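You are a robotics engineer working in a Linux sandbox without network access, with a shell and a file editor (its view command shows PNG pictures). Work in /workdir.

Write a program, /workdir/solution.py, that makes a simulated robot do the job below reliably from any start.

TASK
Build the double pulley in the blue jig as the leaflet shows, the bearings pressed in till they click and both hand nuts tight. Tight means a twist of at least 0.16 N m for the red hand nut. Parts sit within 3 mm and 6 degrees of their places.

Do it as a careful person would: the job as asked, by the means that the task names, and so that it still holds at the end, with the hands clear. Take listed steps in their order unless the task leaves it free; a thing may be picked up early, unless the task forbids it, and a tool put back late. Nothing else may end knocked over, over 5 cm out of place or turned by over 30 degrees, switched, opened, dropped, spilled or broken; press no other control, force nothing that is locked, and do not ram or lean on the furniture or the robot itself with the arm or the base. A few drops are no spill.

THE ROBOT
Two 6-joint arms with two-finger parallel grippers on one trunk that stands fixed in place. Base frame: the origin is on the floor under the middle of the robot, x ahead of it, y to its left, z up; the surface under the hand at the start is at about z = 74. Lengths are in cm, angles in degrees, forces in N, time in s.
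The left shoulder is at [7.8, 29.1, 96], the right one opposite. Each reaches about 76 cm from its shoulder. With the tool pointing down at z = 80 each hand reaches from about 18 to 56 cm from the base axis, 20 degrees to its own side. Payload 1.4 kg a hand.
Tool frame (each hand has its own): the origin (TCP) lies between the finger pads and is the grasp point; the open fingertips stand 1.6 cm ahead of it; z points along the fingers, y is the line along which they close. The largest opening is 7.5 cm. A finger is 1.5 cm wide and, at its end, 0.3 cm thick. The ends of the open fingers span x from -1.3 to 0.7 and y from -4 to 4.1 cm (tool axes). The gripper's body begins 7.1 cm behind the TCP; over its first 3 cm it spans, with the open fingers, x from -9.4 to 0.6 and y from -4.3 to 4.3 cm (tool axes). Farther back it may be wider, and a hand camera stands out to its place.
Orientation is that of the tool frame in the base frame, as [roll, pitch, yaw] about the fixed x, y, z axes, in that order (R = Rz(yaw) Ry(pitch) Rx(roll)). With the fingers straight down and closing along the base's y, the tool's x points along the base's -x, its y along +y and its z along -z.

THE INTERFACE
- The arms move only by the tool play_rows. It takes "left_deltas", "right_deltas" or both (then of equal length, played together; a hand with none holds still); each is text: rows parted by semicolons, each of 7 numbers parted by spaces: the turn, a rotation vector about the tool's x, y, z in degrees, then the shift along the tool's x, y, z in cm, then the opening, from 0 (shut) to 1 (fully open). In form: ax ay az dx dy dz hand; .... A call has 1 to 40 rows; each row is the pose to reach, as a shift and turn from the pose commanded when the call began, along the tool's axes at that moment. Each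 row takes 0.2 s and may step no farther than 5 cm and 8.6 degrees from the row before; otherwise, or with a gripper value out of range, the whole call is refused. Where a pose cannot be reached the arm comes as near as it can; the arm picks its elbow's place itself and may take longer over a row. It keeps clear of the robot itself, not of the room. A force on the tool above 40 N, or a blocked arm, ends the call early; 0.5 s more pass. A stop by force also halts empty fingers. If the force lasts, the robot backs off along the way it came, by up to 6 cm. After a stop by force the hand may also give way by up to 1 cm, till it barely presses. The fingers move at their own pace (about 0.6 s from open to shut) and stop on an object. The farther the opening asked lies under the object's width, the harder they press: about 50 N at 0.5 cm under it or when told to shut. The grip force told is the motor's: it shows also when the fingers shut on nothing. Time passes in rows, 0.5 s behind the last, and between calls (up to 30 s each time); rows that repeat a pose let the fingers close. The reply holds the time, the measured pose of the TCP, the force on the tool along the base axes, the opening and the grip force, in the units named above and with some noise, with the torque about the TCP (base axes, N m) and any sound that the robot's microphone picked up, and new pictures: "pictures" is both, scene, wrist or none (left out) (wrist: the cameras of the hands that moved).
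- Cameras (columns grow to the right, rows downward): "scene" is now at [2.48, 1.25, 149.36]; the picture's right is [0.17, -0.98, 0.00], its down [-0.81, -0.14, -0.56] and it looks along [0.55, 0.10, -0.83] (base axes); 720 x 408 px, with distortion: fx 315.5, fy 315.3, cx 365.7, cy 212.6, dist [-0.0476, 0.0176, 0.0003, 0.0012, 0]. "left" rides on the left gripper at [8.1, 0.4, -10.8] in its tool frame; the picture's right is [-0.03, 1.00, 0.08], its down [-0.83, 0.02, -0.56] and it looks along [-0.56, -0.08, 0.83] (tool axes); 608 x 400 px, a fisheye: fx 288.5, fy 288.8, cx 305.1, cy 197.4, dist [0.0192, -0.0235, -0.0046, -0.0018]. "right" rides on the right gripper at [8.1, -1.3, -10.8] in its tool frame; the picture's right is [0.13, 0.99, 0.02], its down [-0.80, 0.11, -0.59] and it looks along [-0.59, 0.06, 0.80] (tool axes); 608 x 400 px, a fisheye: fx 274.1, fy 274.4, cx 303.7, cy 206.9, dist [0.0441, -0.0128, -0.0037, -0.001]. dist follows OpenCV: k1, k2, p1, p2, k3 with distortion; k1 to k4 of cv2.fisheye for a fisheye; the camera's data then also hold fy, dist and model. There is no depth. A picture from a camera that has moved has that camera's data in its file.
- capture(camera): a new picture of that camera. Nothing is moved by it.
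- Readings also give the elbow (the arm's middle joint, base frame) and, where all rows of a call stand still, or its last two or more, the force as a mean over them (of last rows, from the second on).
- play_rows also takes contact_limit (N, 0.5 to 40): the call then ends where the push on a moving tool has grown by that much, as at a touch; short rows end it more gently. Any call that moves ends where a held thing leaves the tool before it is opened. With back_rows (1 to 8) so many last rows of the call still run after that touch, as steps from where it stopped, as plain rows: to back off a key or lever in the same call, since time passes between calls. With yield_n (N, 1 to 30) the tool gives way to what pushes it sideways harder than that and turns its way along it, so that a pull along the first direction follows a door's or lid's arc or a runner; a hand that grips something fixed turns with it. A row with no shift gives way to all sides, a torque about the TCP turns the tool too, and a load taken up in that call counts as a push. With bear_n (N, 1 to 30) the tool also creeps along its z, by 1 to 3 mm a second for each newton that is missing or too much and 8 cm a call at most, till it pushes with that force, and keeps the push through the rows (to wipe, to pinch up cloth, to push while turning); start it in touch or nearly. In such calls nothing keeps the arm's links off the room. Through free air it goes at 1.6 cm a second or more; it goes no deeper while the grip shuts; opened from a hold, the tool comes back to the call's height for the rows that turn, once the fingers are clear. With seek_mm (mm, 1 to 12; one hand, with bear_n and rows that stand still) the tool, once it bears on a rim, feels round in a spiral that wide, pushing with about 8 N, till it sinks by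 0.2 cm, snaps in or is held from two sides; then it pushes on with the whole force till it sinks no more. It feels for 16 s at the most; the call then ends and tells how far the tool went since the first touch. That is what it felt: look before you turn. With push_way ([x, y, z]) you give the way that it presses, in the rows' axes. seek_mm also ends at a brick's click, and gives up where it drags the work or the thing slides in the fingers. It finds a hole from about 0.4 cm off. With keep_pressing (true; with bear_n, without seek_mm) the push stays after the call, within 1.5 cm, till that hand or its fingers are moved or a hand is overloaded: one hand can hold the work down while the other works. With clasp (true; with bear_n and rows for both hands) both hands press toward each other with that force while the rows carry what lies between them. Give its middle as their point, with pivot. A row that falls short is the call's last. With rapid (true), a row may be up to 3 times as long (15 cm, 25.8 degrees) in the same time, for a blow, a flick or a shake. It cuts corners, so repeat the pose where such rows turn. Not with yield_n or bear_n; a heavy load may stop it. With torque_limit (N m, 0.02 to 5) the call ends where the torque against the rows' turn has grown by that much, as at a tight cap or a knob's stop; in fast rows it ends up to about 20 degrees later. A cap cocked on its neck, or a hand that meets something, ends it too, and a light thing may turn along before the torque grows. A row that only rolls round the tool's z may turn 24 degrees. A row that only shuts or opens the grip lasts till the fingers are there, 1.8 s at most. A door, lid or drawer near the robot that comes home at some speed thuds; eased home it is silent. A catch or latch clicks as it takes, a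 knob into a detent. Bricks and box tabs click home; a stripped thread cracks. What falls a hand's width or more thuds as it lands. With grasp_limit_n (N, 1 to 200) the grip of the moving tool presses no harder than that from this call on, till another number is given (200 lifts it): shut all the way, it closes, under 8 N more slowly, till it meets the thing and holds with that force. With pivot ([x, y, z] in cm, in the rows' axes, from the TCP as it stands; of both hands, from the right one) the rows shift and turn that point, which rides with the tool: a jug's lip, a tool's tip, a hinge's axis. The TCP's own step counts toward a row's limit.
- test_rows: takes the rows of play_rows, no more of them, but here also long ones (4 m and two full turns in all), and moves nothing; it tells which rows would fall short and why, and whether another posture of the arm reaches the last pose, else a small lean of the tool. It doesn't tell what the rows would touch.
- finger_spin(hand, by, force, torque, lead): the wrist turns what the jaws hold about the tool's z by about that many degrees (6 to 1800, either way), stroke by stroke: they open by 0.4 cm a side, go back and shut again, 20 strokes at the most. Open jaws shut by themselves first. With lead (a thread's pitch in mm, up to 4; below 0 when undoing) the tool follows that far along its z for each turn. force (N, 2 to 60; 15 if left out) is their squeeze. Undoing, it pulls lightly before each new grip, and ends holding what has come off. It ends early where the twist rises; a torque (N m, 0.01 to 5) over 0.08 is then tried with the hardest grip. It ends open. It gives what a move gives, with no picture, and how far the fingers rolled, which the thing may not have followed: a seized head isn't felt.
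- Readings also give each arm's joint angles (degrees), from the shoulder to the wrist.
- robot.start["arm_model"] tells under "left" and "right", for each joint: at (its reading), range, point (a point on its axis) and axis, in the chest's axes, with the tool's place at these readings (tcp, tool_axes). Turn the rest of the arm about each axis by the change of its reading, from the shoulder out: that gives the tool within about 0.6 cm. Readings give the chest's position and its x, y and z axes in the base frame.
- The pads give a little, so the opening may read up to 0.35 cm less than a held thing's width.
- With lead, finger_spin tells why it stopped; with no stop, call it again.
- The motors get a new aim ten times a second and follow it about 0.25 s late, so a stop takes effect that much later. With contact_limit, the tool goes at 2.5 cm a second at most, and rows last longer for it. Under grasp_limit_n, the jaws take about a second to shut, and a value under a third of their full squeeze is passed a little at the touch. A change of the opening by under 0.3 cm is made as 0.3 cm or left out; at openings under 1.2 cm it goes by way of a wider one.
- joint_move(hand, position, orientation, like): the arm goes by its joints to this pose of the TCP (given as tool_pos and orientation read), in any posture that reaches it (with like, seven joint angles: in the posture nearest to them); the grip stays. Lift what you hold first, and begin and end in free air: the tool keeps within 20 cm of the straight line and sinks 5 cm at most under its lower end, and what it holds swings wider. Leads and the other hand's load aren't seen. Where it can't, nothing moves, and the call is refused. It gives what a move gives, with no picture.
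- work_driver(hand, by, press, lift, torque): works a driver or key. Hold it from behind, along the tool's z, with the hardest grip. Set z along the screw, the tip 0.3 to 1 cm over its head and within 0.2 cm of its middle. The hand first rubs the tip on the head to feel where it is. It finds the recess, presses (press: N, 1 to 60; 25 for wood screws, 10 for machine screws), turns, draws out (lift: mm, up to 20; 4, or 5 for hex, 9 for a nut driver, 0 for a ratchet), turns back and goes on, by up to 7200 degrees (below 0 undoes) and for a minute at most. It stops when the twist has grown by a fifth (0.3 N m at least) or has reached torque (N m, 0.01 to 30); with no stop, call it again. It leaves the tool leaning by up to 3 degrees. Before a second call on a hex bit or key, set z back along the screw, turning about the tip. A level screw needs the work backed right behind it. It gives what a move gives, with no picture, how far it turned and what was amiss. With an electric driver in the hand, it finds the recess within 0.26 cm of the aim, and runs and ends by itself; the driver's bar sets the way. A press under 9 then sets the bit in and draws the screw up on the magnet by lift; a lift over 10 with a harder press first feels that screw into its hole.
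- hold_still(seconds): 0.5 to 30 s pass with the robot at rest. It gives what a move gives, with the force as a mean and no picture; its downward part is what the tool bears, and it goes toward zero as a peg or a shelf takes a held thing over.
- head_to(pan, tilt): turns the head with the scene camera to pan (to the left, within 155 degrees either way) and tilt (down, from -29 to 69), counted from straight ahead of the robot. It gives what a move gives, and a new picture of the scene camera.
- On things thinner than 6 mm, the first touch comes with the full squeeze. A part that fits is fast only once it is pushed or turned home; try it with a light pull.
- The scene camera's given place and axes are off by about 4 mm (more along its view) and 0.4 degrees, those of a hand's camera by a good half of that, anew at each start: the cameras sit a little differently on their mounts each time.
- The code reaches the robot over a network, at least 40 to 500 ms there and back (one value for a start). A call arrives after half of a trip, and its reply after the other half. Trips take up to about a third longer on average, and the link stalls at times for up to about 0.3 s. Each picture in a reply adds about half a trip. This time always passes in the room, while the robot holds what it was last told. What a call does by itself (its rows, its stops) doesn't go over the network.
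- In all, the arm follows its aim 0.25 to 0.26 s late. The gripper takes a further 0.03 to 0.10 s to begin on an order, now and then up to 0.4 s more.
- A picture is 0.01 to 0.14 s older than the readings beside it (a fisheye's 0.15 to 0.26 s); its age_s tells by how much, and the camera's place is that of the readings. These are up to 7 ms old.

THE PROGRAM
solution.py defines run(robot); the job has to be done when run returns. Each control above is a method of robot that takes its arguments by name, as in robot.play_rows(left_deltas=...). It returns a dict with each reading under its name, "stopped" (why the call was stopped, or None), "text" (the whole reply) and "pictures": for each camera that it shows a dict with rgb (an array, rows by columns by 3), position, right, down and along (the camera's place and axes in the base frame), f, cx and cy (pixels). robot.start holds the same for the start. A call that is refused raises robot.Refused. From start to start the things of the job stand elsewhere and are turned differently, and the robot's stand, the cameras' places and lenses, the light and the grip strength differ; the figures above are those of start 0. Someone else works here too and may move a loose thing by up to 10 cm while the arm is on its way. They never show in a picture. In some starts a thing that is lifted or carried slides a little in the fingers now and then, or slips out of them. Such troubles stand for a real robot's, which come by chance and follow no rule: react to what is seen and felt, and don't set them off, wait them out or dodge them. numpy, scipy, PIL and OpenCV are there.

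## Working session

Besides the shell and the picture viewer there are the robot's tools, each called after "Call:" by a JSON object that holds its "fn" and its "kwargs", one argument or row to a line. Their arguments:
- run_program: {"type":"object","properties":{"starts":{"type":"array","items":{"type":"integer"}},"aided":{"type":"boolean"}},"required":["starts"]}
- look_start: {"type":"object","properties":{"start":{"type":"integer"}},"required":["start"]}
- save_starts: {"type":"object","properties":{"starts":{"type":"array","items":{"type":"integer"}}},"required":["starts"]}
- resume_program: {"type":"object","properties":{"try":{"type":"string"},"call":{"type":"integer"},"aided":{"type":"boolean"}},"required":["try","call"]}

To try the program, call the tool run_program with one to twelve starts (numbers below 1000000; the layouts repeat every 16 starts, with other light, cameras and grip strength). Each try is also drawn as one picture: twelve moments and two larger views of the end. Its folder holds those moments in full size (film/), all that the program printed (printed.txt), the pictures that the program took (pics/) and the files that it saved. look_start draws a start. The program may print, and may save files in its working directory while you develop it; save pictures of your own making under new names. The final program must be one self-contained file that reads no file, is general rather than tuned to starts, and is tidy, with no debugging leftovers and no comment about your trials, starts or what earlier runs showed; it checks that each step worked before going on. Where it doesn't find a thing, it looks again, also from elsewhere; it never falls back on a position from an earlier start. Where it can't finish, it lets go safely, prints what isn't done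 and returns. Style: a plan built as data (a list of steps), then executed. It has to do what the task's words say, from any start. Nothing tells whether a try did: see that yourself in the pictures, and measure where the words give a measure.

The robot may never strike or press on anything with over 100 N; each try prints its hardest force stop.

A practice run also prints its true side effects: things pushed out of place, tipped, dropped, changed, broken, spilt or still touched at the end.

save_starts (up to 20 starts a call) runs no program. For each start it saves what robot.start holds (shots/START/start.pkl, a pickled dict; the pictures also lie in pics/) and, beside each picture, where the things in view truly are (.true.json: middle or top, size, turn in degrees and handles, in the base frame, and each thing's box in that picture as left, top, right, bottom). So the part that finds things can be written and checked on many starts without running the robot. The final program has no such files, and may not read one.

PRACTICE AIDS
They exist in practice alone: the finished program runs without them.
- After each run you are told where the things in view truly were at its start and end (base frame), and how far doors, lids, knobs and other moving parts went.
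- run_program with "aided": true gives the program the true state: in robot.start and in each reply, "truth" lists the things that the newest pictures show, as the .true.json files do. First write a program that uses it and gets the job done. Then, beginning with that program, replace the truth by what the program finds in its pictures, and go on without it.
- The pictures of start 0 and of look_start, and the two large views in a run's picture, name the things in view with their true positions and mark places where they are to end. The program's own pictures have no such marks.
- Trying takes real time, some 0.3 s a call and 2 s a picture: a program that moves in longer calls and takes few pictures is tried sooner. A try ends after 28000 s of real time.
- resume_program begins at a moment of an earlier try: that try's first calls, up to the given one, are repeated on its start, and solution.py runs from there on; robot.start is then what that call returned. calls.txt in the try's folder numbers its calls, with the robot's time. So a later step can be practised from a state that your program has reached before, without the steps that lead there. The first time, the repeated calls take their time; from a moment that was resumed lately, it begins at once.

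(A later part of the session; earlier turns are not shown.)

View /workdir/runs/002_start1/pics/000_scene.png

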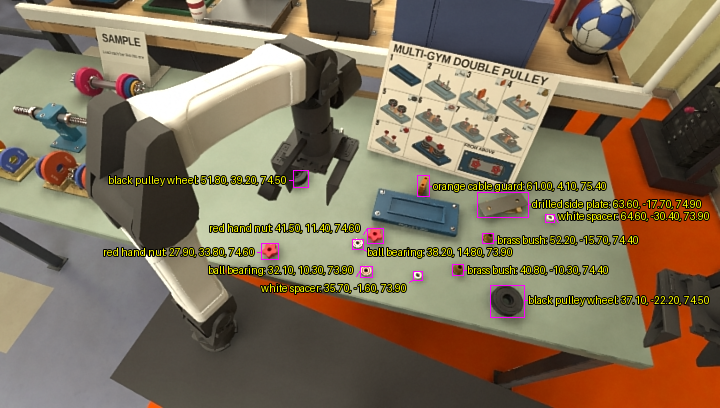

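```bash
cd /workdir && mkdir -p dev && cat > dev/layouts.py <<'E'
import json,pickle,numpy as np
from PIL import Image
ims=[]
for s in range(16):
    t=json.load(open(f'shots/{s}/pics/000_scene.true.json'))
    d=pickle.load(open(f'shots/{s}/start.pkl','rb'))
    print('---',s,d['left_tool_pos'],d['right_tool_pos'],d['head pan, tilt'],d['chest position'])
    for th in sorted(t['things'],key=lambda a:a['name']):
        print('  ',th['name'].ljust(20),th['centre'],th['size'],th['yaw'],th['tilt'],th['foot_top_z'], {k:v for k,v in th.items() if k not in('name','centre','size','yaw','tilt','foot_top_z','box')})
    ims.append(d['pictures']['scene']['rgb'])
for k in range(4):
    a=np.vstack([np.hstack(ims[4*k:4*k+2]),np.hstack(ims[4*k+2:4*k+4])])
    Image.fromarray(a).save(f'dev/sc{k}.png')
E
python3 dev/layouts.py
```

```text
--- 0 [29.58, 15.72, 99.56] [31.98, -9.62, 96.3] [10.0, 55.8] [0.02, 0.0, 95.98]
   ball bearing         [60.1, 14.0, 74.5] [2.6, 2.6, 1.0] 78.0 0 [74.0, 74.9] {}
   ball bearing         [35.6, -15.3, 74.5] [2.6, 2.6, 1.0] 2.0 0 [74.0, 74.9] {}
   black pulley wheel   [58.0, 45.3, 75.0] [6.9, 6.9, 2.2] -142.0 0 [74.0, 76.1] {}
   black pulley wheel   [46.4, -29.7, 75.0] [6.9, 6.9, 2.2] 59.0 0 [74.0, 76.1] {}
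   brass bush           [32.6, 12.8, 75.0] [2.6, 2.6, 2.1] 42.0 0 [74.0, 76.1] {}
   brass bush           [34.1, -6.1, 75.0] [2.6, 2.6, 2.1] 139.0 0 [74.0, 76.1] {}
   drilled side plate   [48.9, -11.9, 75.3] [13.8, 4.3, 0.4] 107.0 0 [75.1, 75.5] {}
   orange cable guard   [48.9, 30.5, 76.0] [1.4, 4.1, 4.1] 45.0 0 [74.0, 78.0] {}
   plate rest           [48.3, -11.8, 74.5] [10.4, 3.7, 1.2] -70.0 0 [74.0, 75.1] {}
   red hand nut         [29.6, 36.0, 75.1] [3.8, 4.0, 2.4] -111.0 0 [74.0, 76.3] {}
   red hand nut         [62.7, -7.7, 75.1] [3.8, 4.0, 2.4] 166.0 0 [74.0, 76.3] {}
   studded side plate   [39.7, 19.4, 77.1] [13.8, 4.3, 6.3] 121.0 0 [74.0, 80.3] {}
   white spacer         [39.5, 31.9, 74.5] [1.9, 1.9, 1.0] -131.0 0 [74.0, 74.9] {}
   white spacer         [37.8, 37.4, 74.5] [1.9, 1.9, 1.0] -98.0 0 [74.0, 74.9] {}
--- 1 [32.32, 22.87, 99.63] [29.08, -41.56, 95.28] [21.7, 56.2] [0.01, 0.0, 96.0]
   ball bearing         [38.2, 14.8, 73.9] [2.5, 2.5, 1.0] -141.0 0 [73.4, 74.4] {}
   ball bearing         [32.1, 10.3, 73.9] [2.5, 2.5, 1.0] -139.0 0 [73.4, 74.4] {}
   black pulley wheel   [37.1, -22.2, 74.5] [6.7, 6.7, 2.1] -22.0 0 [73.4, 75.5] {}
   black pulley wheel   [51.8, 39.2, 74.5] [6.7, 6.7, 2.1] 120.0 0 [73.4, 75.5] {}
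   brass bush           [40.8, -10.3, 74.4] [2.5, 2.5, 2.1] -8.0 0 [73.4, 75.5] {}
   brass bush           [52.2, -15.7, 74.4] [2.5, 2.5, 2.1] 50.0 0 [73.4, 75.5] {}
   drilled side plate   [63.6, -17.7, 74.9] [13.5, 4.2, 0.4] 129.0 0 [74.7, 75.1] {}
   orange cable guard   [61.0, 4.1, 75.4] [1.3, 4.0, 4.0] -94.0 0 [73.4, 77.4] {}
   red hand nut         [41.5, 11.4, 74.6] [3.8, 3.9, 2.3] -169.0 0 [73.4, 75.7] {}
   red hand nut         [27.9, 33.8, 74.6] [3.8, 3.9, 2.3] -88.0 0 [73.4, 75.7] {}
   studded side plate   [68.4, 36.3, 76.5] [13.5, 4.2, 6.2] -79.0 0 [73.4, 79.6] {}
   white spacer         [35.7, -1.6, 73.9] [1.8, 1.8, 1.0] 32.0 0 [73.4, 74.4] {}
   white spacer         [64.6, -30.4, 73.9] [1.8, 1.8, 1.0] 3.0 0 [73.4, 74.4] {}
--- 2 [25.17, 10.51, 101.63] [34.33, -19.52, 95.88] [-11.5, 61.2] [0.01, 0.0, 96.0]
   ball bearing         [60.7, 18.9, 74.0] [2.6, 2.6, 1.0] -12.0 0 [73.5, 74.5] {}
   ball bearing         [58.1, -3.9, 74.0] [2.6, 2.6, 1.0] 62.0 0 [73.5, 74.5] {}
   black pulley wheel   [38.6, 3.4, 74.6] [6.9, 6.9, 2.2] -119.0 0 [73.6, 75.7] {}
   black pulley wheel   [35.3, -39.1, 74.6] [6.9, 6.9, 2.2] 70.0 0 [73.6, 75.7] {}
   brass bush           [42.1, -29.9, 74.6] [2.6, 2.6, 2.1] -147.0 0 [73.5, 75.7] {}
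   brass bush           [33.7, -25.7, 74.6] [2.6, 2.6, 2.1] 105.0 0 [73.5, 75.7] {}
   drilled side plate   [58.3, -20.5, 74.9] [13.8, 4.3, 0.4] -59.0 0 [74.7, 75.1] {}
   orange cable guard   [39.5, 16.6, 75.6] [1.4, 4.1, 4.1] -167.0 0 [73.5, 77.6] {}
   plate rest           [58.4, -20.2, 74.1] [10.7, 3.8, 1.1] -76.0 0 [73.5, 74.7] {}
   red hand nut         [31.4, 17.8, 74.7] [3.8, 4.0, 2.4] -14.0 0 [73.5, 75.9] {}
   red hand nut         [41.1, -8.9, 74.7] [3.8, 4.0, 2.4] -11.0 0 [73.5, 75.9] {}
   studded side plate   [44.0, 27.6, 76.7] [13.8, 4.3, 6.3] 93.0 0 [73.5, 79.9] {}
   white spacer         [33.3, -4.6, 74.0] [1.9, 1.9, 1.0] -68.0 0 [73.5, 74.5] {}
   white spacer         [32.3, -0.3, 74.0] [1.9, 1.9, 1.0] 154.0 0 [73.5, 74.5] {}
--- 3 [29.64, 15.27, 96.99] [26.25, -46.16, 101.21] [5.7, 56.6] [-0.0, 0.0, 95.98]
   ball bearing         [33.7, 23.0, 75.1] [2.6, 2.6, 1.0] -160.0 0 [74.6, 75.6] {}
   ball bearing         [44.4, -8.5, 75.1] [2.6, 2.6, 1.0] 109.0 0 [74.6, 75.6] {}
   black pulley wheel   [53.3, -27.6, 75.7] [6.9, 6.9, 2.2] 138.0 0 [74.6, 76.8] {}
   black pulley wheel   [49.2, -36.7, 75.7] [6.9, 6.9, 2.2] 53.0 0 [74.6, 76.8] {}
   brass bush           [50.3, 13.5, 75.7] [2.6, 2.6, 2.1] 149.0 0 [74.7, 76.8] {}
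   brass bush           [47.0, 8.6, 75.7] [2.6, 2.6, 2.1] 109.0 0 [74.7, 76.8] {}
   drilled side plate   [64.2, -33.1, 76.0] [13.7, 4.3, 0.4] 95.0 0 [75.8, 76.2] {}
   orange cable guard   [36.4, 13.8, 76.7] [1.4, 4.1, 4.1] -152.0 0 [74.6, 78.7] {}
   red hand nut         [46.5, 22.5, 75.8] [3.8, 4.0, 2.4] -73.0 0 [74.6, 77.0] {}
   red hand nut         [39.4, -24.6, 75.8] [3.8, 4.0, 2.4] 55.0 0 [74.6, 77.0] {}
   studded side plate   [65.0, -10.1, 77.8] [13.7, 4.3, 6.3] -63.0 0 [74.6, 81.0] {}
   white spacer         [38.5, 0.4, 75.1] [1.9, 1.9, 1.0] -28.0 0 [74.6, 75.6] {}
   white spacer         [35.8, -20.0, 75.1] [1.9, 1.9, 1.0] -123.0 0 [74.6, 75.6] {}
--- 4 [27.21, -2.03, 97.0] [28.43, -31.74, 96.9] [-20.1, 53.9] [-0.0, 0.01, 96.0]
   ball bearing         [49.3, 2.1, 75.1] [2.6, 2.6, 1.0] -145.0 0 [74.6, 75.6] {}
   ball bearing         [41.8, -37.3, 75.1] [2.6, 2.6, 1.0] -121.0 0 [74.6, 75.6] {}
   black pulley wheel   [70.6, -26.1, 75.7] [6.9, 6.9, 2.2] -55.0 0 [74.6, 76.8] {}
   black pulley wheel   [35.8, -45.3, 75.7] [6.9, 6.9, 2.2] 123.0 0 [74.6, 76.8] {}
   brass bush           [41.5, -26.6, 75.6] [2.6, 2.6, 2.1] 88.0 0 [74.6, 76.7] {}
   brass bush           [61.2, -49.7, 75.6] [2.6, 2.6, 2.1] 160.0 0 [74.6, 76.7] {}
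   drilled side plate   [44.6, -58.3, 76.1] [13.8, 4.3, 0.4] 61.0 0 [75.9, 76.3] {}
   orange cable guard   [28.6, -48.7, 76.6] [1.4, 4.1, 4.1] -94.0 0 [74.6, 78.7] {}
   plate rest           [44.2, -58.4, 75.2] [9.8, 3.5, 1.3] -99.0 0 [74.6, 75.9] {}
   red hand nut         [30.9, -38.1, 75.8] [3.8, 4.0, 2.4] -118.0 0 [74.6, 77.0] {}
   red hand nut         [62.3, -36.2, 75.8] [3.8, 4.0, 2.4] -101.0 0 [74.6, 77.0] {}
   studded side plate   [57.5, -10.4, 77.8] [13.8, 4.3, 6.4] -157.0 0 [74.6, 80.9] {}
   white spacer         [42.9, -19.9, 75.1] [1.9, 1.9, 1.0] -172.0 0 [74.6, 75.6] {}
   white spacer         [47.4, -64.3, 75.1] [1.9, 1.9, 1.0] 46.0 0 [74.6, 75.6] {}
--- 5 [27.19, 4.05, 97.27] [32.32, -26.09, 101.62] [-18.6, 58.3] [0.0, -0.01, 96.01]
   ball bearing         [62.1, -6.1, 75.5] [2.4, 2.4, 0.9] 67.0 0 [75.0, 75.9] {}
   ball bearing         [41.4, -34.8, 75.5] [2.4, 2.4, 0.9] 87.0 0 [75.0, 75.9] {}
   black pulley wheel   [43.6, 20.2, 76.0] [6.6, 6.6, 2.1] 150.0 0 [75.0, 77.0] {}
   black pulley wheel   [31.3, -33.7, 76.0] [6.6, 6.6, 2.1] -33.0 0 [75.0, 77.0] {}
   brass bush           [39.1, -15.8, 76.0] [2.4, 2.4, 2.0] 114.0 0 [75.0, 77.0] {}
   brass bush           [36.3, -0.8, 76.0] [2.4, 2.4, 2.0] 19.0 0 [75.0, 77.0] {}
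   drilled side plate   [50.6, -37.9, 76.3] [13.1, 4.1, 0.4] 116.0 0 [76.1, 76.5] {}
   orange cable guard   [61.9, -22.0, 76.9] [1.3, 3.9, 3.9] 30.0 0 [75.0, 78.9] {}
   plate rest           [50.9, -38.4, 75.6] [9.4, 3.4, 1.1] -75.0 0 [75.0, 76.1] {}
   red hand nut         [30.0, -11.6, 76.1] [3.6, 3.8, 2.2] 144.0 0 [75.0, 77.2] {}
   red hand nut         [47.6, -58.6, 76.1] [3.6, 3.8, 2.2] 95.0 0 [75.0, 77.2] {}
   studded side plate   [59.7, 4.7, 78.0] [13.1, 4.1, 6.0] -132.0 0 [75.0, 81.0] {}
   white spacer         [30.8, -50.0, 75.5] [1.8, 1.8, 0.9] -123.0 0 [75.0, 75.9] {}
   white spacer         [28.3, -27.8, 75.5] [1.8, 1.8, 0.9] 120.0 0 [75.0, 75.9] {}
--- 6 [31.95, 23.45, 95.49] [26.49, -5.11, 95.6] [-10.0, 57.0] [0.01, -0.01, 96.0]
   ball bearing         [53.0, 8.4, 73.7] [2.5, 2.5, 1.0] -149.0 0 [73.3, 74.2] {}
   ball bearing         [30.9, 8.7, 73.7] [2.5, 2.5, 1.0] -105.0 0 [73.3, 74.2] {}
   black pulley wheel   [37.9, 35.9, 74.3] [6.8, 6.8, 2.1] -4.0 0 [73.3, 75.4] {}
   black pulley wheel   [39.2, -21.2, 74.3] [6.8, 6.8, 2.1] 107.0 0 [73.3, 75.4] {}
   brass bush           [46.6, 24.8, 74.3] [2.5, 2.5, 2.1] -55.0 0 [73.3, 75.3] {}
   brass bush           [31.6, 13.5, 74.3] [2.5, 2.5, 2.1] 45.0 0 [73.3, 75.3] {}
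   drilled side plate   [51.9, -21.8, 74.6] [13.6, 4.3, 0.4] -65.0 0 [74.4, 74.8] {}
   orange cable guard   [33.5, 27.5, 75.3] [1.4, 4.1, 4.0] -29.0 0 [73.3, 77.3] {}
   plate rest           [52.2, -22.1, 73.8] [10.0, 3.6, 1.2] -92.0 0 [73.3, 74.4] {}
   red hand nut         [32.4, -31.1, 74.4] [3.8, 4.0, 2.3] -173.0 0 [73.3, 75.6] {}
   red hand nut         [33.0, 0.2, 74.4] [3.8, 4.0, 2.3] 67.0 0 [73.3, 75.6] {}
   studded side plate   [54.4, 37.4, 76.4] [13.6, 4.3, 6.3] -11.0 0 [73.3, 79.5] {}
   white spacer         [45.1, 19.1, 73.7] [1.8, 1.8, 1.0] 48.0 0 [73.3, 74.2] {}
   white spacer         [36.8, -9.8, 73.7] [1.8, 1.8, 1.0] -110.0 0 [73.3, 74.2] {}
--- 7 [37.91, 22.07, 95.64] [31.88, -10.2, 95.65] [9.7, 59.6] [-0.0, 0.0, 96.0]
   ball bearing         [38.5, -1.7, 73.8] [2.5, 2.5, 1.0] 83.0 0 [73.3, 74.3] {}
   ball bearing         [63.6, 31.6, 73.8] [2.5, 2.5, 1.0] 133.0 0 [73.3, 74.3] {}
   black pulley wheel   [43.3, 30.3, 74.4] [6.8, 6.8, 2.1] -55.0 0 [73.3, 75.5] {}
   black pulley wheel   [33.5, -8.5, 74.4] [6.8, 6.8, 2.1] 180.0 0 [73.3, 75.5] {}
   brass bush           [55.9, 25.9, 74.4] [2.5, 2.5, 2.1] 56.0 0 [73.3, 75.4] {}
   brass bush           [57.3, -30.6, 74.4] [2.5, 2.5, 2.1] 0.0 0 [73.3, 75.4] {}
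   drilled side plate   [56.0, -21.6, 74.6] [13.6, 4.3, 0.4] 129.0 0 [74.5, 74.8] {}
   orange cable guard   [67.4, 22.1, 75.4] [1.4, 4.1, 4.0] 66.0 0 [73.3, 77.4] {}
   red hand nut         [43.2, 8.5, 74.5] [3.8, 4.0, 2.3] 124.0 0 [73.3, 75.7] {}
   red hand nut         [33.1, 11.1, 74.5] [3.8, 4.0, 2.3] 51.0 0 [73.3, 75.7] {}
   studded side plate   [62.7, 10.7, 76.5] [13.6, 4.3, 6.3] -59.0 0 [73.3, 79.6] {}
   white spacer         [51.3, 18.6, 73.8] [1.8, 1.8, 1.0] -113.0 0 [73.3, 74.3] {}
   white spacer         [45.8, -1.4, 73.8] [1.8, 1.8, 1.0] 109.0 0 [73.3, 74.3] {}
--- 8 [29.12, 26.93, 96.23] [27.08, -4.42, 100.36] [3.9, 60.3] [0.0, -0.01, 96.01]
   ball bearing         [35.5, 28.4, 74.5] [2.4, 2.4, 0.9] 117.0 0 [74.0, 74.9] {}
   ball bearing         [45.5, 15.9, 74.5] [2.4, 2.4, 0.9] 85.0 0 [74.0, 74.9] {}
   black pulley wheel   [46.8, 42.7, 75.0] [6.5, 6.5, 2.0] 137.0 0 [74.0, 76.0] {}
   black pulley wheel   [36.6, -21.2, 75.0] [6.5, 6.5, 2.0] 63.0 0 [74.0, 76.0] {}
   brass bush           [33.4, 15.8, 75.0] [2.4, 2.4, 2.0] -142.0 0 [74.0, 76.0] {}
   brass bush           [37.2, -14.2, 75.0] [2.4, 2.4, 2.0] 122.0 0 [74.0, 76.0] {}
   drilled side plate   [60.1, -16.7, 75.4] [12.9, 4.1, 0.4] 82.0 0 [75.2, 75.6] {}
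   orange cable guard   [30.2, -15.1, 75.9] [1.3, 3.9, 3.8] -159.0 0 [74.0, 77.9] {}
   plate rest           [60.0, -17.2, 74.6] [9.3, 3.3, 1.2] -73.0 0 [74.0, 75.3] {}
   red hand nut         [37.0, 3.3, 75.1] [3.6, 3.8, 2.2] 159.0 0 [74.0, 76.2] {}
   red hand nut         [34.2, -4.9, 75.1] [3.6, 3.8, 2.2] 68.0 0 [74.0, 76.2] {}
   studded side plate   [66.7, 33.8, 77.0] [12.9, 4.1, 6.0] -128.0 0 [74.0, 80.0] {}
   white spacer         [35.1, 37.6, 74.5] [1.8, 1.8, 0.9] -62.0 0 [74.0, 74.9] {}
--- 9 [29.61, 25.62, 96.3] [27.16, -2.7, 98.63] [22.6, 55.5] [0.0, -0.0, 96.01]
   ball bearing         [60.5, 7.3, 74.4] [2.6, 2.6, 1.0] -84.0 0 [73.9, 74.9] {}
   ball bearing         [33.3, -24.6, 74.4] [2.6, 2.6, 1.0] -165.0 0 [73.9, 74.9] {}
   black pulley wheel   [34.1, 45.5, 75.0] [6.9, 6.9, 2.2] 124.0 0 [73.9, 76.1] {}
   black pulley wheel   [44.5, -28.2, 75.0] [6.9, 6.9, 2.2] -54.0 0 [73.9, 76.1] {}
   brass bush           [62.4, -11.5, 75.0] [2.6, 2.6, 2.1] 118.0 0 [73.9, 76.0] {}
   brass bush           [39.9, 28.2, 75.0] [2.6, 2.6, 2.1] 126.0 0 [73.9, 76.0] {}
   drilled side plate   [52.3, -17.6, 75.4] [13.8, 4.3, 0.4] 67.0 0 [75.2, 75.6] {}
   orange cable guard   [37.4, 19.7, 76.0] [1.4, 4.1, 4.1] 158.0 0 [73.9, 78.0] {}
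   plate rest           [52.8, -17.6, 74.6] [10.1, 3.6, 1.3] -122.0 0 [73.9, 75.2] {}
   red hand nut         [33.0, 31.4, 75.1] [3.8, 4.0, 2.4] -13.0 0 [73.9, 76.3] {}
   red hand nut         [31.0, 9.7, 75.1] [3.8, 4.0, 2.4] -86.0 0 [73.9, 76.3] {}
   studded side plate   [52.0, 30.8, 77.1] [13.8, 4.3, 6.4] -97.0 0 [73.9, 80.3] {}
   white spacer         [62.1, 12.8, 74.4] [1.9, 1.9, 1.0] -29.0 0 [73.9, 74.9] {}
   white spacer         [31.0, -11.7, 74.4] [1.9, 1.9, 1.0] -6.0 0 [73.9, 74.9] {}
--- 10 [30.83, 12.74, 99.4] [33.65, -20.62, 95.44] [-32.7, 67.7] [-0.0, 0.01, 95.98]
   ball bearing         [51.2, 21.7, 73.6] [2.5, 2.5, 1.0] -159.0 0 [73.1, 74.1] {}
   ball bearing         [67.1, -17.0, 73.6] [2.5, 2.5, 1.0] 151.0 0 [73.1, 74.1] {}
   black pulley wheel   [61.6, 21.4, 74.2] [6.7, 6.7, 2.1] 39.0 0 [73.2, 75.3] {}
   black pulley wheel   [40.3, -53.2, 74.2] [6.7, 6.7, 2.1] 40.0 0 [73.2, 75.3] {}
   brass bush           [44.9, -32.0, 74.2] [2.5, 2.5, 2.1] 1.0 0 [73.1, 75.2] {}
   brass bush           [46.1, 17.5, 74.2] [2.5, 2.5, 2.1] -35.0 0 [73.1, 75.2] {}
   drilled side plate   [52.0, -45.6, 74.6] [13.5, 4.2, 0.4] -43.0 0 [74.4, 74.8] {}
   orange cable guard   [35.3, -33.8, 75.2] [1.3, 4.0, 4.0] 55.0 0 [73.1, 77.2] {}
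   plate rest           [51.5, -45.7, 73.8] [10.6, 3.8, 1.2] -79.0 0 [73.1, 74.4] {}
   red hand nut         [42.8, -37.3, 74.3] [3.7, 3.9, 2.3] 31.0 0 [73.1, 75.5] {}
   red hand nut         [37.9, -8.9, 74.3] [3.7, 3.9, 2.3] 174.0 0 [73.1, 75.5] {}
   studded side plate   [71.2, 2.0, 76.3] [13.5, 4.2, 6.2] 64.0 0 [73.1, 79.4] {}
   white spacer         [44.0, 23.9, 73.6] [1.8, 1.8, 1.0] -79.0 0 [73.1, 74.1] {}
   white spacer         [61.1, -50.1, 73.6] [1.8, 1.8, 1.0] -151.0 0 [73.1, 74.1] {}
--- 11 [26.15, 6.86, 98.63] [32.85, -21.87, 97.89] [-18.3, 60.3] [0.0, -0.01, 96.01]
   ball bearing         [34.7, -5.1, 74.1] [2.4, 2.4, 0.9] 136.0 0 [73.6, 74.5] {}
   ball bearing         [47.7, -36.0, 74.1] [2.4, 2.4, 0.9] 120.0 0 [73.6, 74.5] {}
   black pulley wheel   [58.5, 23.3, 74.6] [6.5, 6.5, 2.1] -76.0 0 [73.6, 75.6] {}
   black pulley wheel   [26.1, -42.2, 74.6] [6.5, 6.5, 2.1] -22.0 0 [73.6, 75.6] {}
   brass bush           [37.6, -11.3, 74.6] [2.4, 2.4, 2.0] -126.0 0 [73.6, 75.6] {}
   brass bush           [62.4, 0.0, 74.6] [2.4, 2.4, 2.0] 11.0 0 [73.6, 75.6] {}
   drilled side plate   [54.7, -36.1, 75.0] [13.1, 4.1, 0.4] 88.0 0 [74.8, 75.2] {}
   orange cable guard   [59.4, -3.6, 75.5] [1.3, 3.9, 3.9] -4.0 0 [73.6, 77.5] {}
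   plate rest           [54.5, -35.6, 74.2] [9.4, 3.4, 1.2] -67.0 0 [73.6, 74.8] {}
   red hand nut         [49.4, 24.1, 74.7] [3.6, 3.8, 2.2] -70.0 0 [73.6, 75.8] {}
   red hand nut         [28.7, -34.1, 74.7] [3.6, 3.8, 2.2] 132.0 0 [73.6, 75.8] {}
   studded side plate   [57.1, 7.8, 76.6] [13.1, 4.1, 6.0] 115.0 0 [73.6, 79.6] {}
   white spacer         [34.7, 10.1, 74.1] [1.8, 1.8, 0.9] -59.0 0 [73.6, 74.5] {}
   white spacer         [31.3, -14.9, 74.1] [1.8, 1.8, 0.9] -64.0 0 [73.6, 74.5] {}
--- 12 [33.2, 21.35, 96.25] [30.75, -12.73, 100.66] [2.7, 60.0] [-0.01, -0.01, 96.0]
   ball bearing         [57.4, 18.0, 74.5] [2.4, 2.4, 0.9] -172.0 0 [74.0, 75.0] {}
   ball bearing         [49.9, -22.2, 74.5] [2.4, 2.4, 0.9] -146.0 0 [74.0, 75.0] {}
   black pulley wheel   [53.7, 28.4, 75.1] [6.6, 6.6, 2.1] -82.0 0 [74.0, 76.1] {}
   black pulley wheel   [64.6, 0.4, 75.1] [6.6, 6.6, 2.1] 144.0 0 [74.0, 76.1] {}
   brass bush           [43.9, -32.7, 75.0] [2.4, 2.4, 2.0] 140.0 0 [74.0, 76.0] {}
   brass bush           [42.9, 3.6, 75.0] [2.4, 2.4, 2.0] 142.0 0 [74.0, 76.0] {}
   drilled side plate   [58.6, -27.5, 75.4] [13.1, 4.1, 0.4] 86.0 0 [75.2, 75.6] {}
   orange cable guard   [47.6, 13.4, 76.0] [1.3, 3.9, 3.9] 122.0 0 [74.0, 77.9] {}
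   plate rest           [58.3, -27.1, 74.6] [9.6, 3.5, 1.2] -105.0 0 [74.0, 75.2] {}
   red hand nut         [37.9, -21.9, 75.1] [3.7, 3.8, 2.2] -77.0 0 [74.0, 76.3] {}
   red hand nut         [51.8, 18.2, 75.1] [3.7, 3.8, 2.2] -164.0 0 [74.0, 76.3] {}
   studded side plate   [32.8, 25.7, 77.0] [13.1, 4.1, 6.0] -94.0 0 [74.0, 80.1] {}
   white spacer         [33.3, 3.0, 74.5] [1.8, 1.8, 0.9] -94.0 0 [74.0, 75.0] {}
   white spacer         [55.0, -15.3, 74.5] [1.8, 1.8, 0.9] 69.0 0 [74.0, 75.0] {}
--- 13 [33.4, 29.69, 95.47] [27.05, -4.26, 95.48] [11.0, 56.7] [-0.01, 0.0, 96.0]
   ball bearing         [46.7, -26.1, 73.7] [2.6, 2.6, 1.0] -76.0 0 [73.2, 74.2] {}
   ball bearing         [33.6, 4.4, 73.7] [2.6, 2.6, 1.0] -39.0 0 [73.2, 74.2] {}
   black pulley wheel   [68.6, 25.6, 74.3] [7.0, 7.0, 2.2] -165.0 0 [73.2, 75.4] {}
   black pulley wheel   [66.5, 10.2, 74.3] [7.0, 7.0, 2.2] -104.0 0 [73.2, 75.4] {}
   brass bush           [41.2, 36.3, 74.3] [2.6, 2.6, 2.1] -64.0 0 [73.2, 75.3] {}
   brass bush           [36.5, 26.2, 74.3] [2.6, 2.6, 2.1] 148.0 0 [73.2, 75.3] {}
   drilled side plate   [64.1, -8.1, 74.5] [13.9, 4.4, 0.4] 35.0 0 [74.3, 74.7] {}
   orange cable guard   [49.7, 25.5, 75.3] [1.4, 4.2, 4.1] 74.0 0 [73.2, 77.3] {}
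   plate rest           [64.3, -8.7, 73.8] [10.5, 3.8, 1.1] -122.0 0 [73.2, 74.3] {}
   red hand nut         [41.6, 46.5, 74.4] [3.9, 4.1, 2.4] -18.0 0 [73.2, 75.6] {}
   red hand nut         [44.8, -5.6, 74.4] [3.9, 4.1, 2.4] -135.0 0 [73.2, 75.6] {}
   studded side plate   [61.2, 44.2, 76.4] [13.9, 4.4, 6.4] 137.0 0 [73.2, 79.6] {}
   white spacer         [44.9, 4.3, 73.7] [1.9, 1.9, 1.0] -12.0 0 [73.2, 74.2] {}
   white spacer         [49.2, 33.3, 73.7] [1.9, 1.9, 1.0] -104.0 0 [73.2, 74.2] {}
--- 14 [30.43, 24.52, 96.89] [29.75, -40.71, 96.57] [-6.6, 63.1] [0.0, 0.01, 95.99]
   ball bearing         [39.6, 30.6, 74.9] [2.5, 2.5, 1.0] -93.0 0 [74.4, 75.4] {}
   ball bearing         [53.1, -31.9, 74.9] [2.5, 2.5, 1.0] 5.0 0 [74.4, 75.4] {}
   black pulley wheel   [56.8, -1.7, 75.5] [6.8, 6.8, 2.1] -95.0 0 [74.4, 76.6] {}
   black pulley wheel   [51.8, -22.4, 75.5] [6.8, 6.8, 2.1] -93.0 0 [74.4, 76.6] {}
   brass bush           [50.9, 16.9, 75.5] [2.5, 2.5, 2.1] -48.0 0 [74.4, 76.5] {}
   brass bush           [43.6, -42.8, 75.5] [2.5, 2.5, 2.1] 158.0 0 [74.4, 76.5] {}
   drilled side plate   [60.0, -13.3, 75.8] [13.5, 4.3, 0.4] 78.0 0 [75.7, 76.0] {}
   orange cable guard   [34.5, 22.7, 76.5] [1.4, 4.1, 4.0] -18.0 0 [74.4, 78.5] {}
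   red hand nut         [35.8, -6.3, 75.6] [3.8, 3.9, 2.3] 78.0 0 [74.4, 76.8] {}
   red hand nut         [27.9, 28.3, 75.6] [3.8, 3.9, 2.3] -94.0 0 [74.4, 76.8] {}
   studded side plate   [48.6, 33.6, 77.6] [13.5, 4.3, 6.2] 165.0 0 [74.4, 80.7] {}
   white spacer         [53.0, 3.8, 74.9] [1.8, 1.8, 1.0] 148.0 0 [74.4, 75.4] {}
   white spacer         [49.5, -9.9, 74.9] [1.8, 1.8, 1.0] -9.0 0 [74.4, 75.4] {}
--- 15 [31.63, 23.79, 95.83] [32.37, -8.76, 95.81] [9.3, 68.8] [-0.01, -0.02, 96.0]
   ball bearing         [39.8, 10.9, 74.1] [2.4, 2.4, 0.9] -81.0 0 [73.6, 74.5] {}
   ball bearing         [34.5, 23.4, 74.1] [2.4, 2.4, 0.9] -42.0 0 [73.6, 74.5] {}
   black pulley wheel   [36.2, 39.8, 74.6] [6.5, 6.5, 2.1] -69.0 0 [73.6, 75.6] {}
   black pulley wheel   [44.2, -22.6, 74.6] [6.5, 6.5, 2.1] -109.0 0 [73.6, 75.6] {}
   brass bush           [37.0, 5.4, 74.6] [2.4, 2.4, 2.0] 106.0 0 [73.6, 75.6] {}
   brass bush           [58.1, -4.6, 74.6] [2.4, 2.4, 2.0] -1.0 0 [73.6, 75.6] {}
   drilled side plate   [63.2, -16.5, 75.0] [13.1, 4.1, 0.4] 132.0 0 [74.8, 75.2] {}
   leaflet              [72.3, 21.3, 87.1] [42.8, 19.6, 27.0] -82.0 0 [73.6, 100.6] {}
   orange cable guard   [52.0, -11.4, 75.5] [1.3, 3.9, 3.9] 174.0 0 [73.6, 77.5] {}
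   plate rest           [63.3, -16.1, 74.2] [10.5, 3.8, 1.2] -48.0 0 [73.6, 74.8] {}
   red hand nut         [28.0, 23.8, 74.7] [3.6, 3.8, 2.2] -133.0 0 [73.6, 75.8] {}
   red hand nut         [38.3, -3.1, 74.7] [3.6, 3.8, 2.2] 136.0 0 [73.6, 75.8] {}
   studded side plate   [49.1, 34.9, 76.6] [13.1, 4.1, 6.0] 102.0 0 [73.6, 79.6] {}
   white spacer         [43.2, 4.9, 74.1] [1.8, 1.8, 0.9] -174.0 0 [73.6, 74.5] {}
   white spacer         [53.9, 22.5, 74.1] [1.8, 1.8, 0.9] 79.0 0 [73.6, 74.5] {}
```

View /workdir/dev/sc0.png

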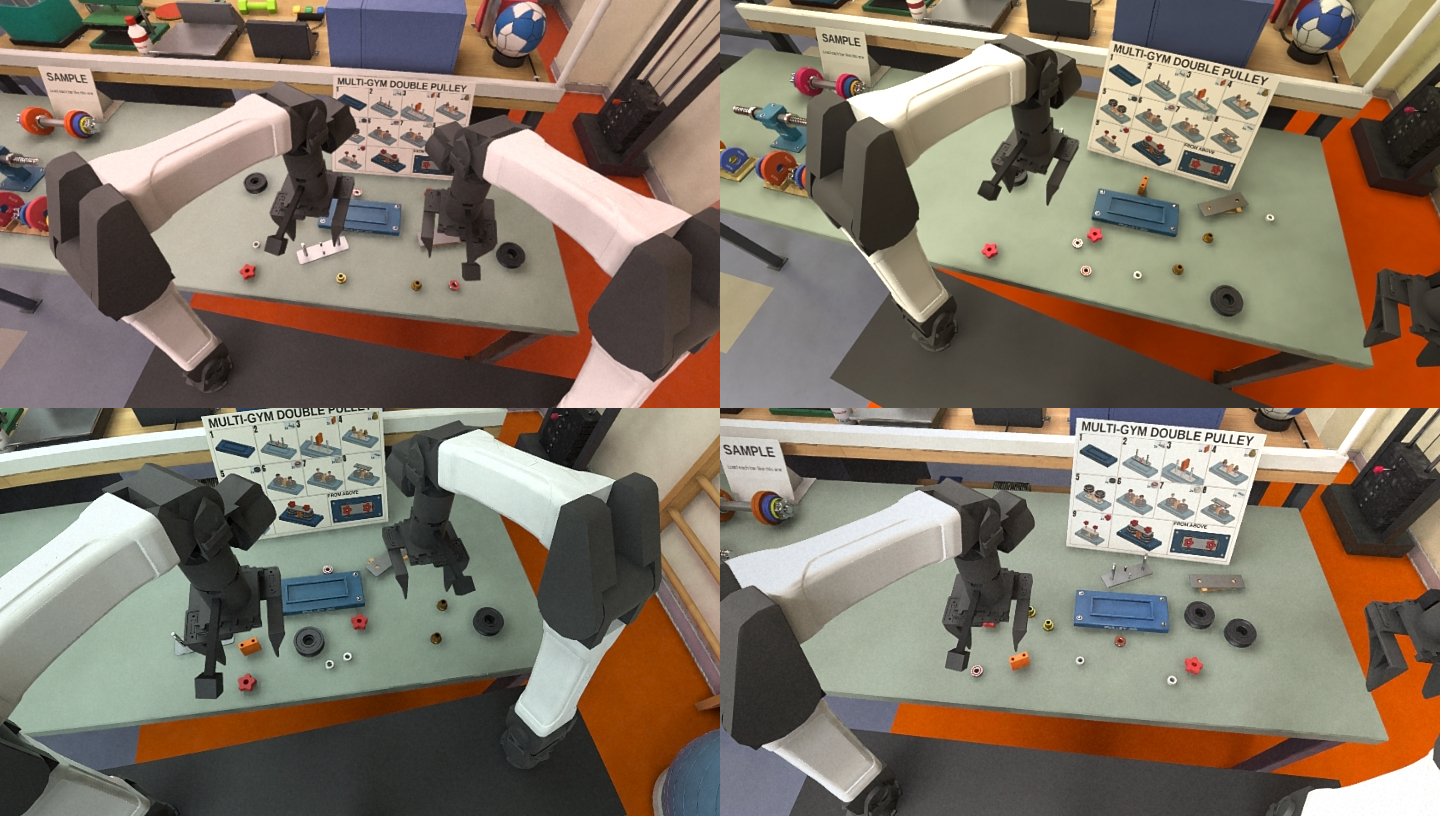

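View /workdir/dev/sc1.png

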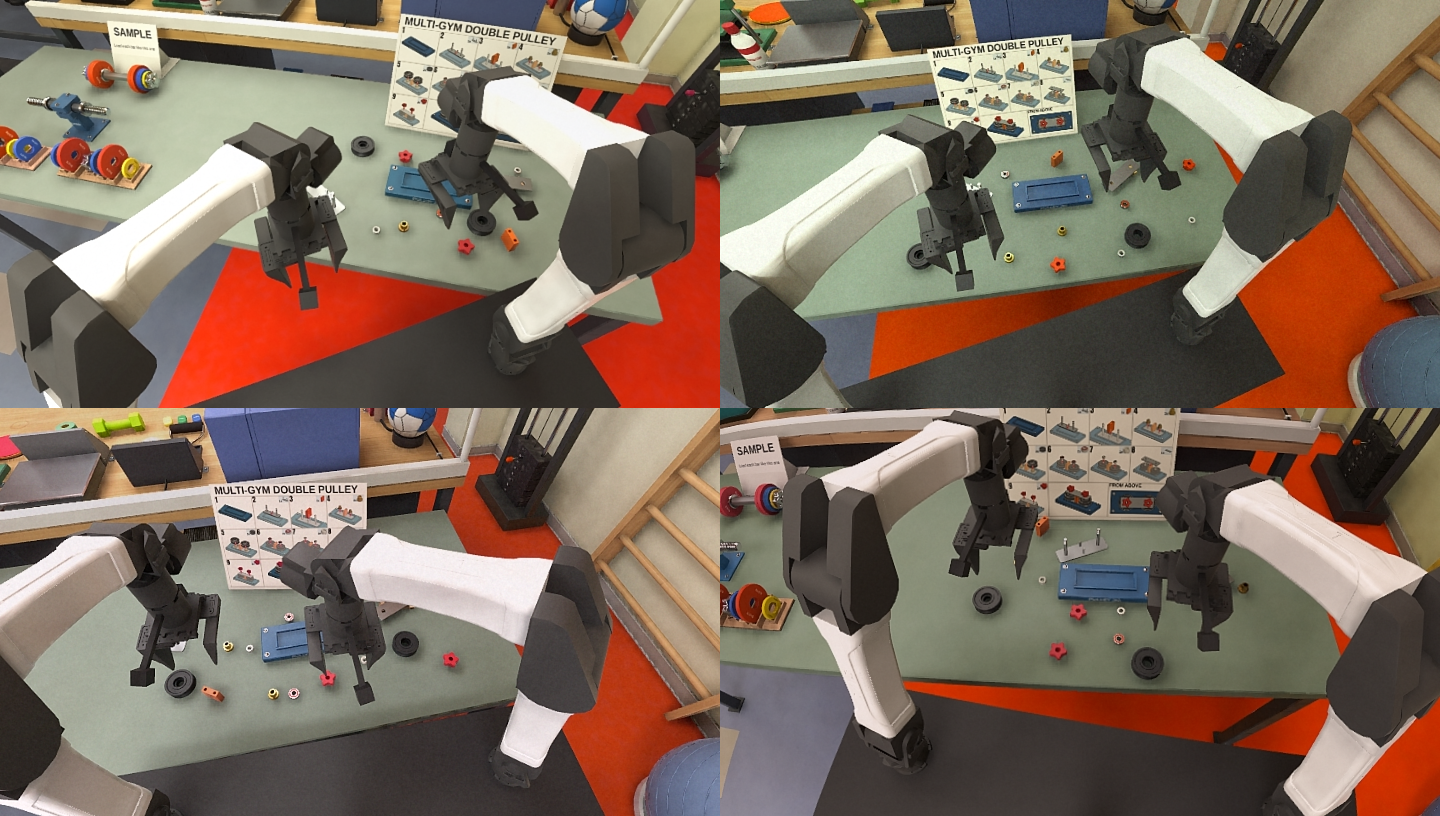

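View /workdir/dev/sc2.png

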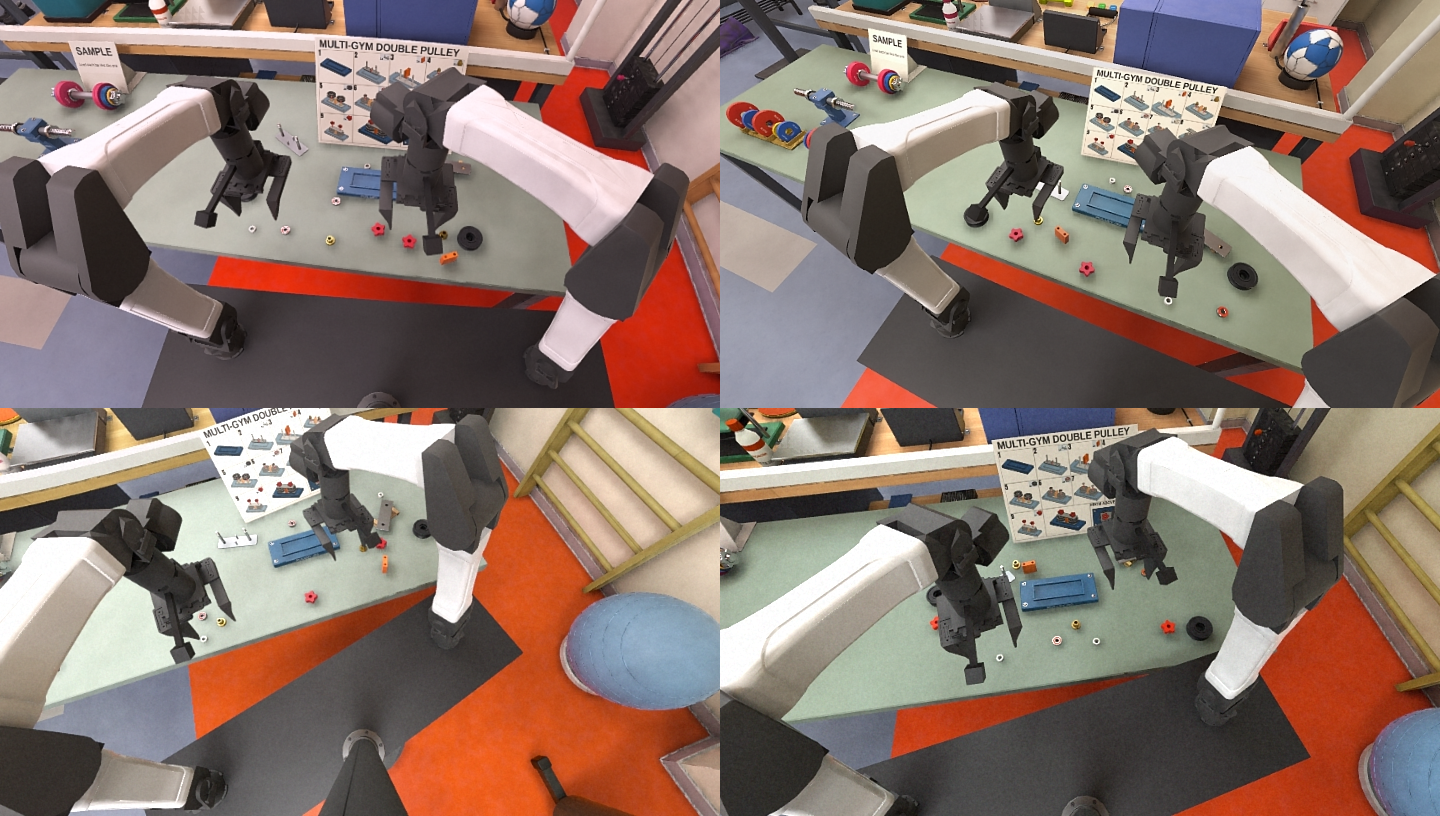

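View /workdir/dev/sc3.png

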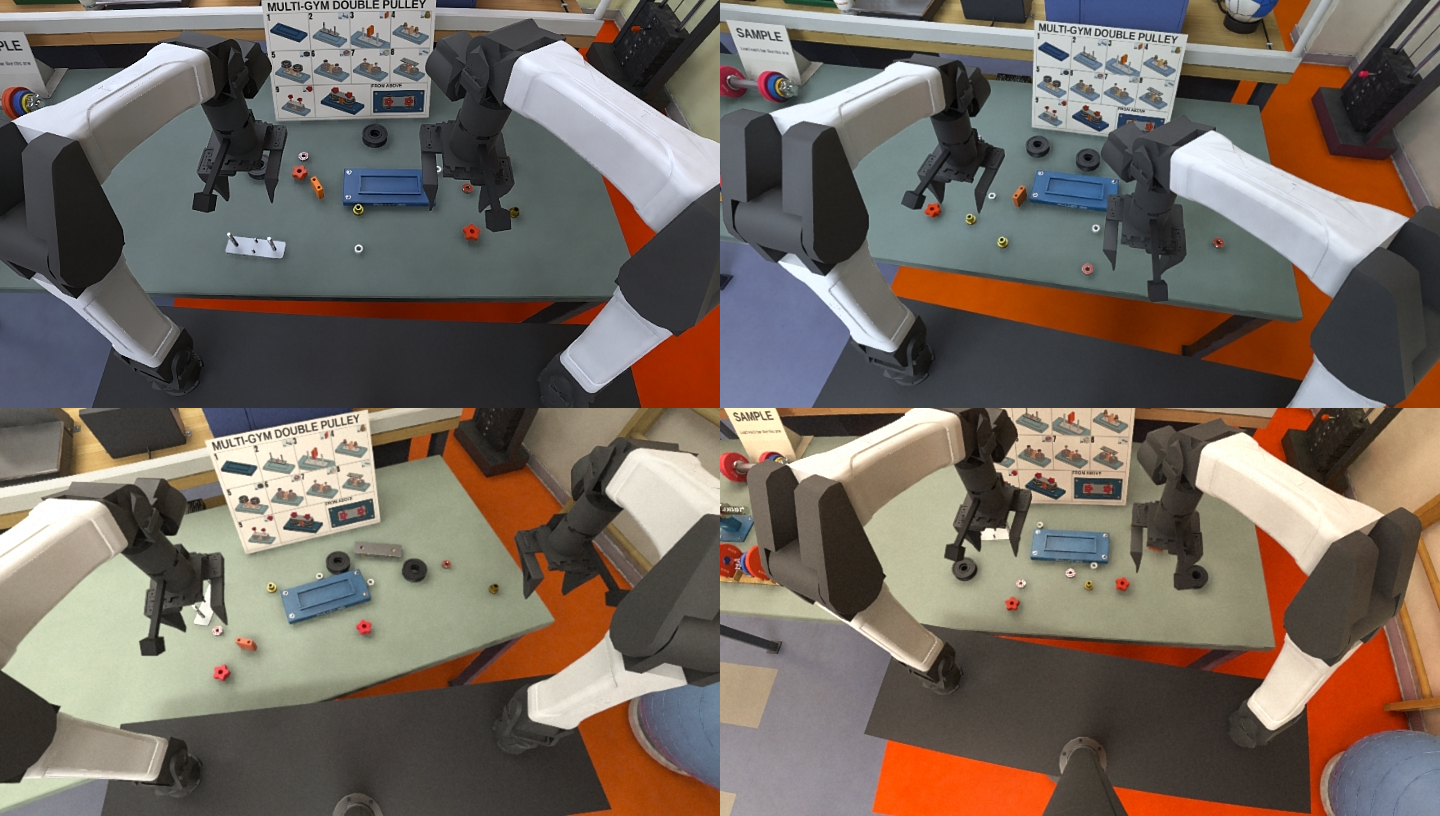

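```bash
cd /workdir && cat > solution.py <<'E'
import numpy as np, pickle
from scipy.spatial.transform import Rotation as Rot
from PIL import Image
def down(yaw=0, pitch=0):
    R = Rot.from_euler('z', yaw, degrees=True)*Rot.from_euler('y', -pitch, degrees=True)*Rot.from_euler('xyz',[180,0,180],degrees=True)
    return [float(a) for a in R.as_euler('xyz',degrees=True)]
def run(robot):
    log=[]
    print(robot.start.get('truth'))
    print([a for a in dir(robot)])
    def cap(c,name):
        r=robot.capture(camera=c); log.append((name,r)); 
        Image.fromarray(r['pictures'][c]['rgb']).save(name+'.png'); return r
    def jm(h,p,o):
        try:
            r=robot.joint_move(hand=h,position=p,orientation=o); print(p,o,'\n',r['text']); print(list(r.keys()))
        except robot.Refused as e: print('refused',p,o,e)
    jm('left',[25,45,100],down(0))
    r=robot.head_to(pan=-10,tilt=45); Image.fromarray(r['pictures']['scene']['rgb']).save('sc.png'); print(r['text']); print(r.get('truth'))
    k=0
    for z in (104,97,90):
        for y in (-8,-17,-26):
            jm('right',[66+(z-90)*0.3,y,z],down(0,45)); r=cap('right',f'lf{k}'); k+=1
    print(r['text'])
    pickle.dump(log,open('log.pkl','wb'))
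E
```

```text
(no output)
```

Call:
{"fn": "run_program", "kwargs": {
  "starts": [3],
  "aided": true
}}

```text
start 3: the program ran to its end; ended at 15 s after 20 calls; force stops 0; side effects: none; picture: runs/003_start3/film.png
truly, at the start (base frame, cm): studded side plate middle [65.0, -10.1, 77.8], turned -63.0 degrees; orange cable guard middle [36.4, 13.8, 76.7], turned -152.0 degrees; drilled side plate middle [64.2, -33.1, 76.0], turned 95.0 degrees; brass bush middle [50.3, 13.5, 75.7], turned 149.0 degrees; black pulley wheel middle [53.3, -27.6, 75.7], turned 138.0 degrees; white spacer middle [38.5, 0.4, 75.1], turned -28.0 degrees; brass bush middle [47.0, 8.6, 75.7], turned 109.0 degrees; black pulley wheel middle [49.2, -36.7, 75.7], turned 53.0 degrees; white spacer middle [35.8, -20.0, 75.1], turned -123.0 degrees; ball bearing middle [33.7, 23.0, 75.1], turned -160.0 degrees; red hand nut middle [46.5, 22.5, 75.8], turned -73.0 degrees; ball bearing middle [44.4, -8.5, 75.1], turned 109.0 degrees; red hand nut middle [39.4, -24.6, 75.8], turned 55.0 degrees
truly, at the end (base frame, cm): studded side plate middle [65.0, -10.1, 77.8], turned -63.0 degrees; orange cable guard middle [36.4, 13.8, 76.7], turned -152.0 degrees; drilled side plate middle [64.2, -33.1, 76.0], turned 95.0 degrees; brass bush middle [50.3, 13.5, 75.7], turned 149.0 degrees; black pulley wheel middle [53.3, -27.6, 75.7], turned 138.0 degrees; white spacer middle [38.5, 0.4, 75.1], turned -28.0 degrees; brass bush middle [47.0, 8.6, 75.7], turned 109.0 degrees; black pulley wheel middle [49.2, -36.7, 75.7], turned 53.0 degrees; white spacer middle [35.8, -20.0, 75.1], turned -123.0 degrees; ball bearing middle [33.7, 23.0, 75.1], turned -160.0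 degrees; red hand nut middle [46.5, 22.5, 75.8], turned -73.0 degrees; ball bearing middle [44.4, -8.5, 75.1], turned 109.0 degrees; red hand nut middle [39.4, -24.6, 75.8], turned 55.0 degrees; plate rest middle [63.7, -33.5, 75.2], turned -76.0 degrees; leaflet middle [82.3, -15.9, 88.7], turned -93.0 degrees; yellow weight plate middle [39.4, 72.8, 78.3], turned 1.0 degrees
, 'right_wrist_force', 'right_moment', 'right_opening', 'right_grasp_force', 'right_joint angles', 'right_elbow', 'chest position', 'chest axes', 'head pan, tilt', 'truth', 'pictures']
[66.0, -17, 90] [180.0, 45.00000000000003, 180.0] 
 clock: 12.7
left_tool_pos: [25.1, 45.21, 99.95]
left_orientation: [179.4, -0.2, 180.0]
left_wrist_force: [0.2, -0.2, 0.6]
left_moment: [0.08, -0.01, 0.0]
left_opening: 7.5
left_grasp_force: 0.0
left_joint angles: [-32.5, 1.6, 0.0, 98.6, 79.6, 90.6, -32.5]
left_elbow: [8.31, 31.51, 122.4]
right_tool_pos: [66.0, -17.2, 89.61]
right_orientation: [-179.7, 44.5, 179.7]
right_wrist_force: [9.9, 2.0, 0.0]
right_moment: [-0.02, 0.06, -0.04]
right_opening: 7.5
right_grasp_force: 0.0
right_joint angles: [14.1, 52.3, 0.0, 56.5, 27.7, 100.4, 10.4]
right_elbow: [28.19, -24.41, 112.22]
chest position: [-0.0, 0.0, 95.98]
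chest axes: [[1.0, 0.0, 0.0], [0.0, 1.0, 0.0], [0.0, 0.0, 1.0]]
head pan, tilt: [-9.9, 45.0]
['stopped', 'text', 'clock', 'left_tool_pos', 'left_orientation', 'left_wrist_force', 'left_moment', 'left_opening', 'left_grasp_force', 'left_joint angles', 'left_elbow', 'right_tool_pos', 'right_orientation', 'right_wrist_force', 'right_moment', 'right_opening', 'right_grasp_force', 'right_joint angles', 'right_elbow', 'chest position', 'chest axes', 'head pan, tilt', 'truth', 'pictures']
[66.0, -26, 90] [180.0, 45.00000000000003, 180.0] 
 clock: 14.2
left_tool_pos: [25.08, 45.24, 99.95]
left_orientation: [179.4, -0.2, -179.9]
left_wrist_force: [-0.6, 0.4, 0.2]
left_moment: [0.03, 0.01, 0.04]
left_opening: 7.5
left_grasp_force: 0.0
left_joint angles: [-32.6, 1.6, 0.0, 98.6, 79.6, 90.6, -32.5]
left_elbow: [8.31, 31.51, 122.4]
right_tool_pos: [66.0, -26.52, 89.53]
right_orientation: [-179.8, 44.3, 179.4]
right_wrist_force: [2.5, 1.1, -0.3]
right_moment: [0.0, 0.0, -0.08]
right_opening: 7.5
right_grasp_force: 0.1
right_joint angles: [4.0, 47.9, 0.0, 64.8, 23.1, 93.5, 3.4]
right_elbow: [27.5, -28.5, 113.7]
chest position: [-0.0, 0.01, 95.98]
chest axes: [[1.0, 0.0, 0.0], [0.0, 1.0, -0.0001], [0.0, 0.0001, 1.0]]
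head pan, tilt: [-9.9, 45.0]
['stopped', 'text', 'clock', 'left_tool_pos', 'left_orientation', 'left_wrist_force', 'left_moment', 'left_opening', 'left_grasp_force', 'left_joint angles', 'left_elbow', 'right_tool_pos', 'right_orientation', 'right_wrist_force', 'right_moment', 'right_opening', 'right_grasp_force', 'right_joint angles', 'right_elbow', 'chest position', 'chest axes', 'head pan, tilt', 'truth', 'pictures']
taken
```

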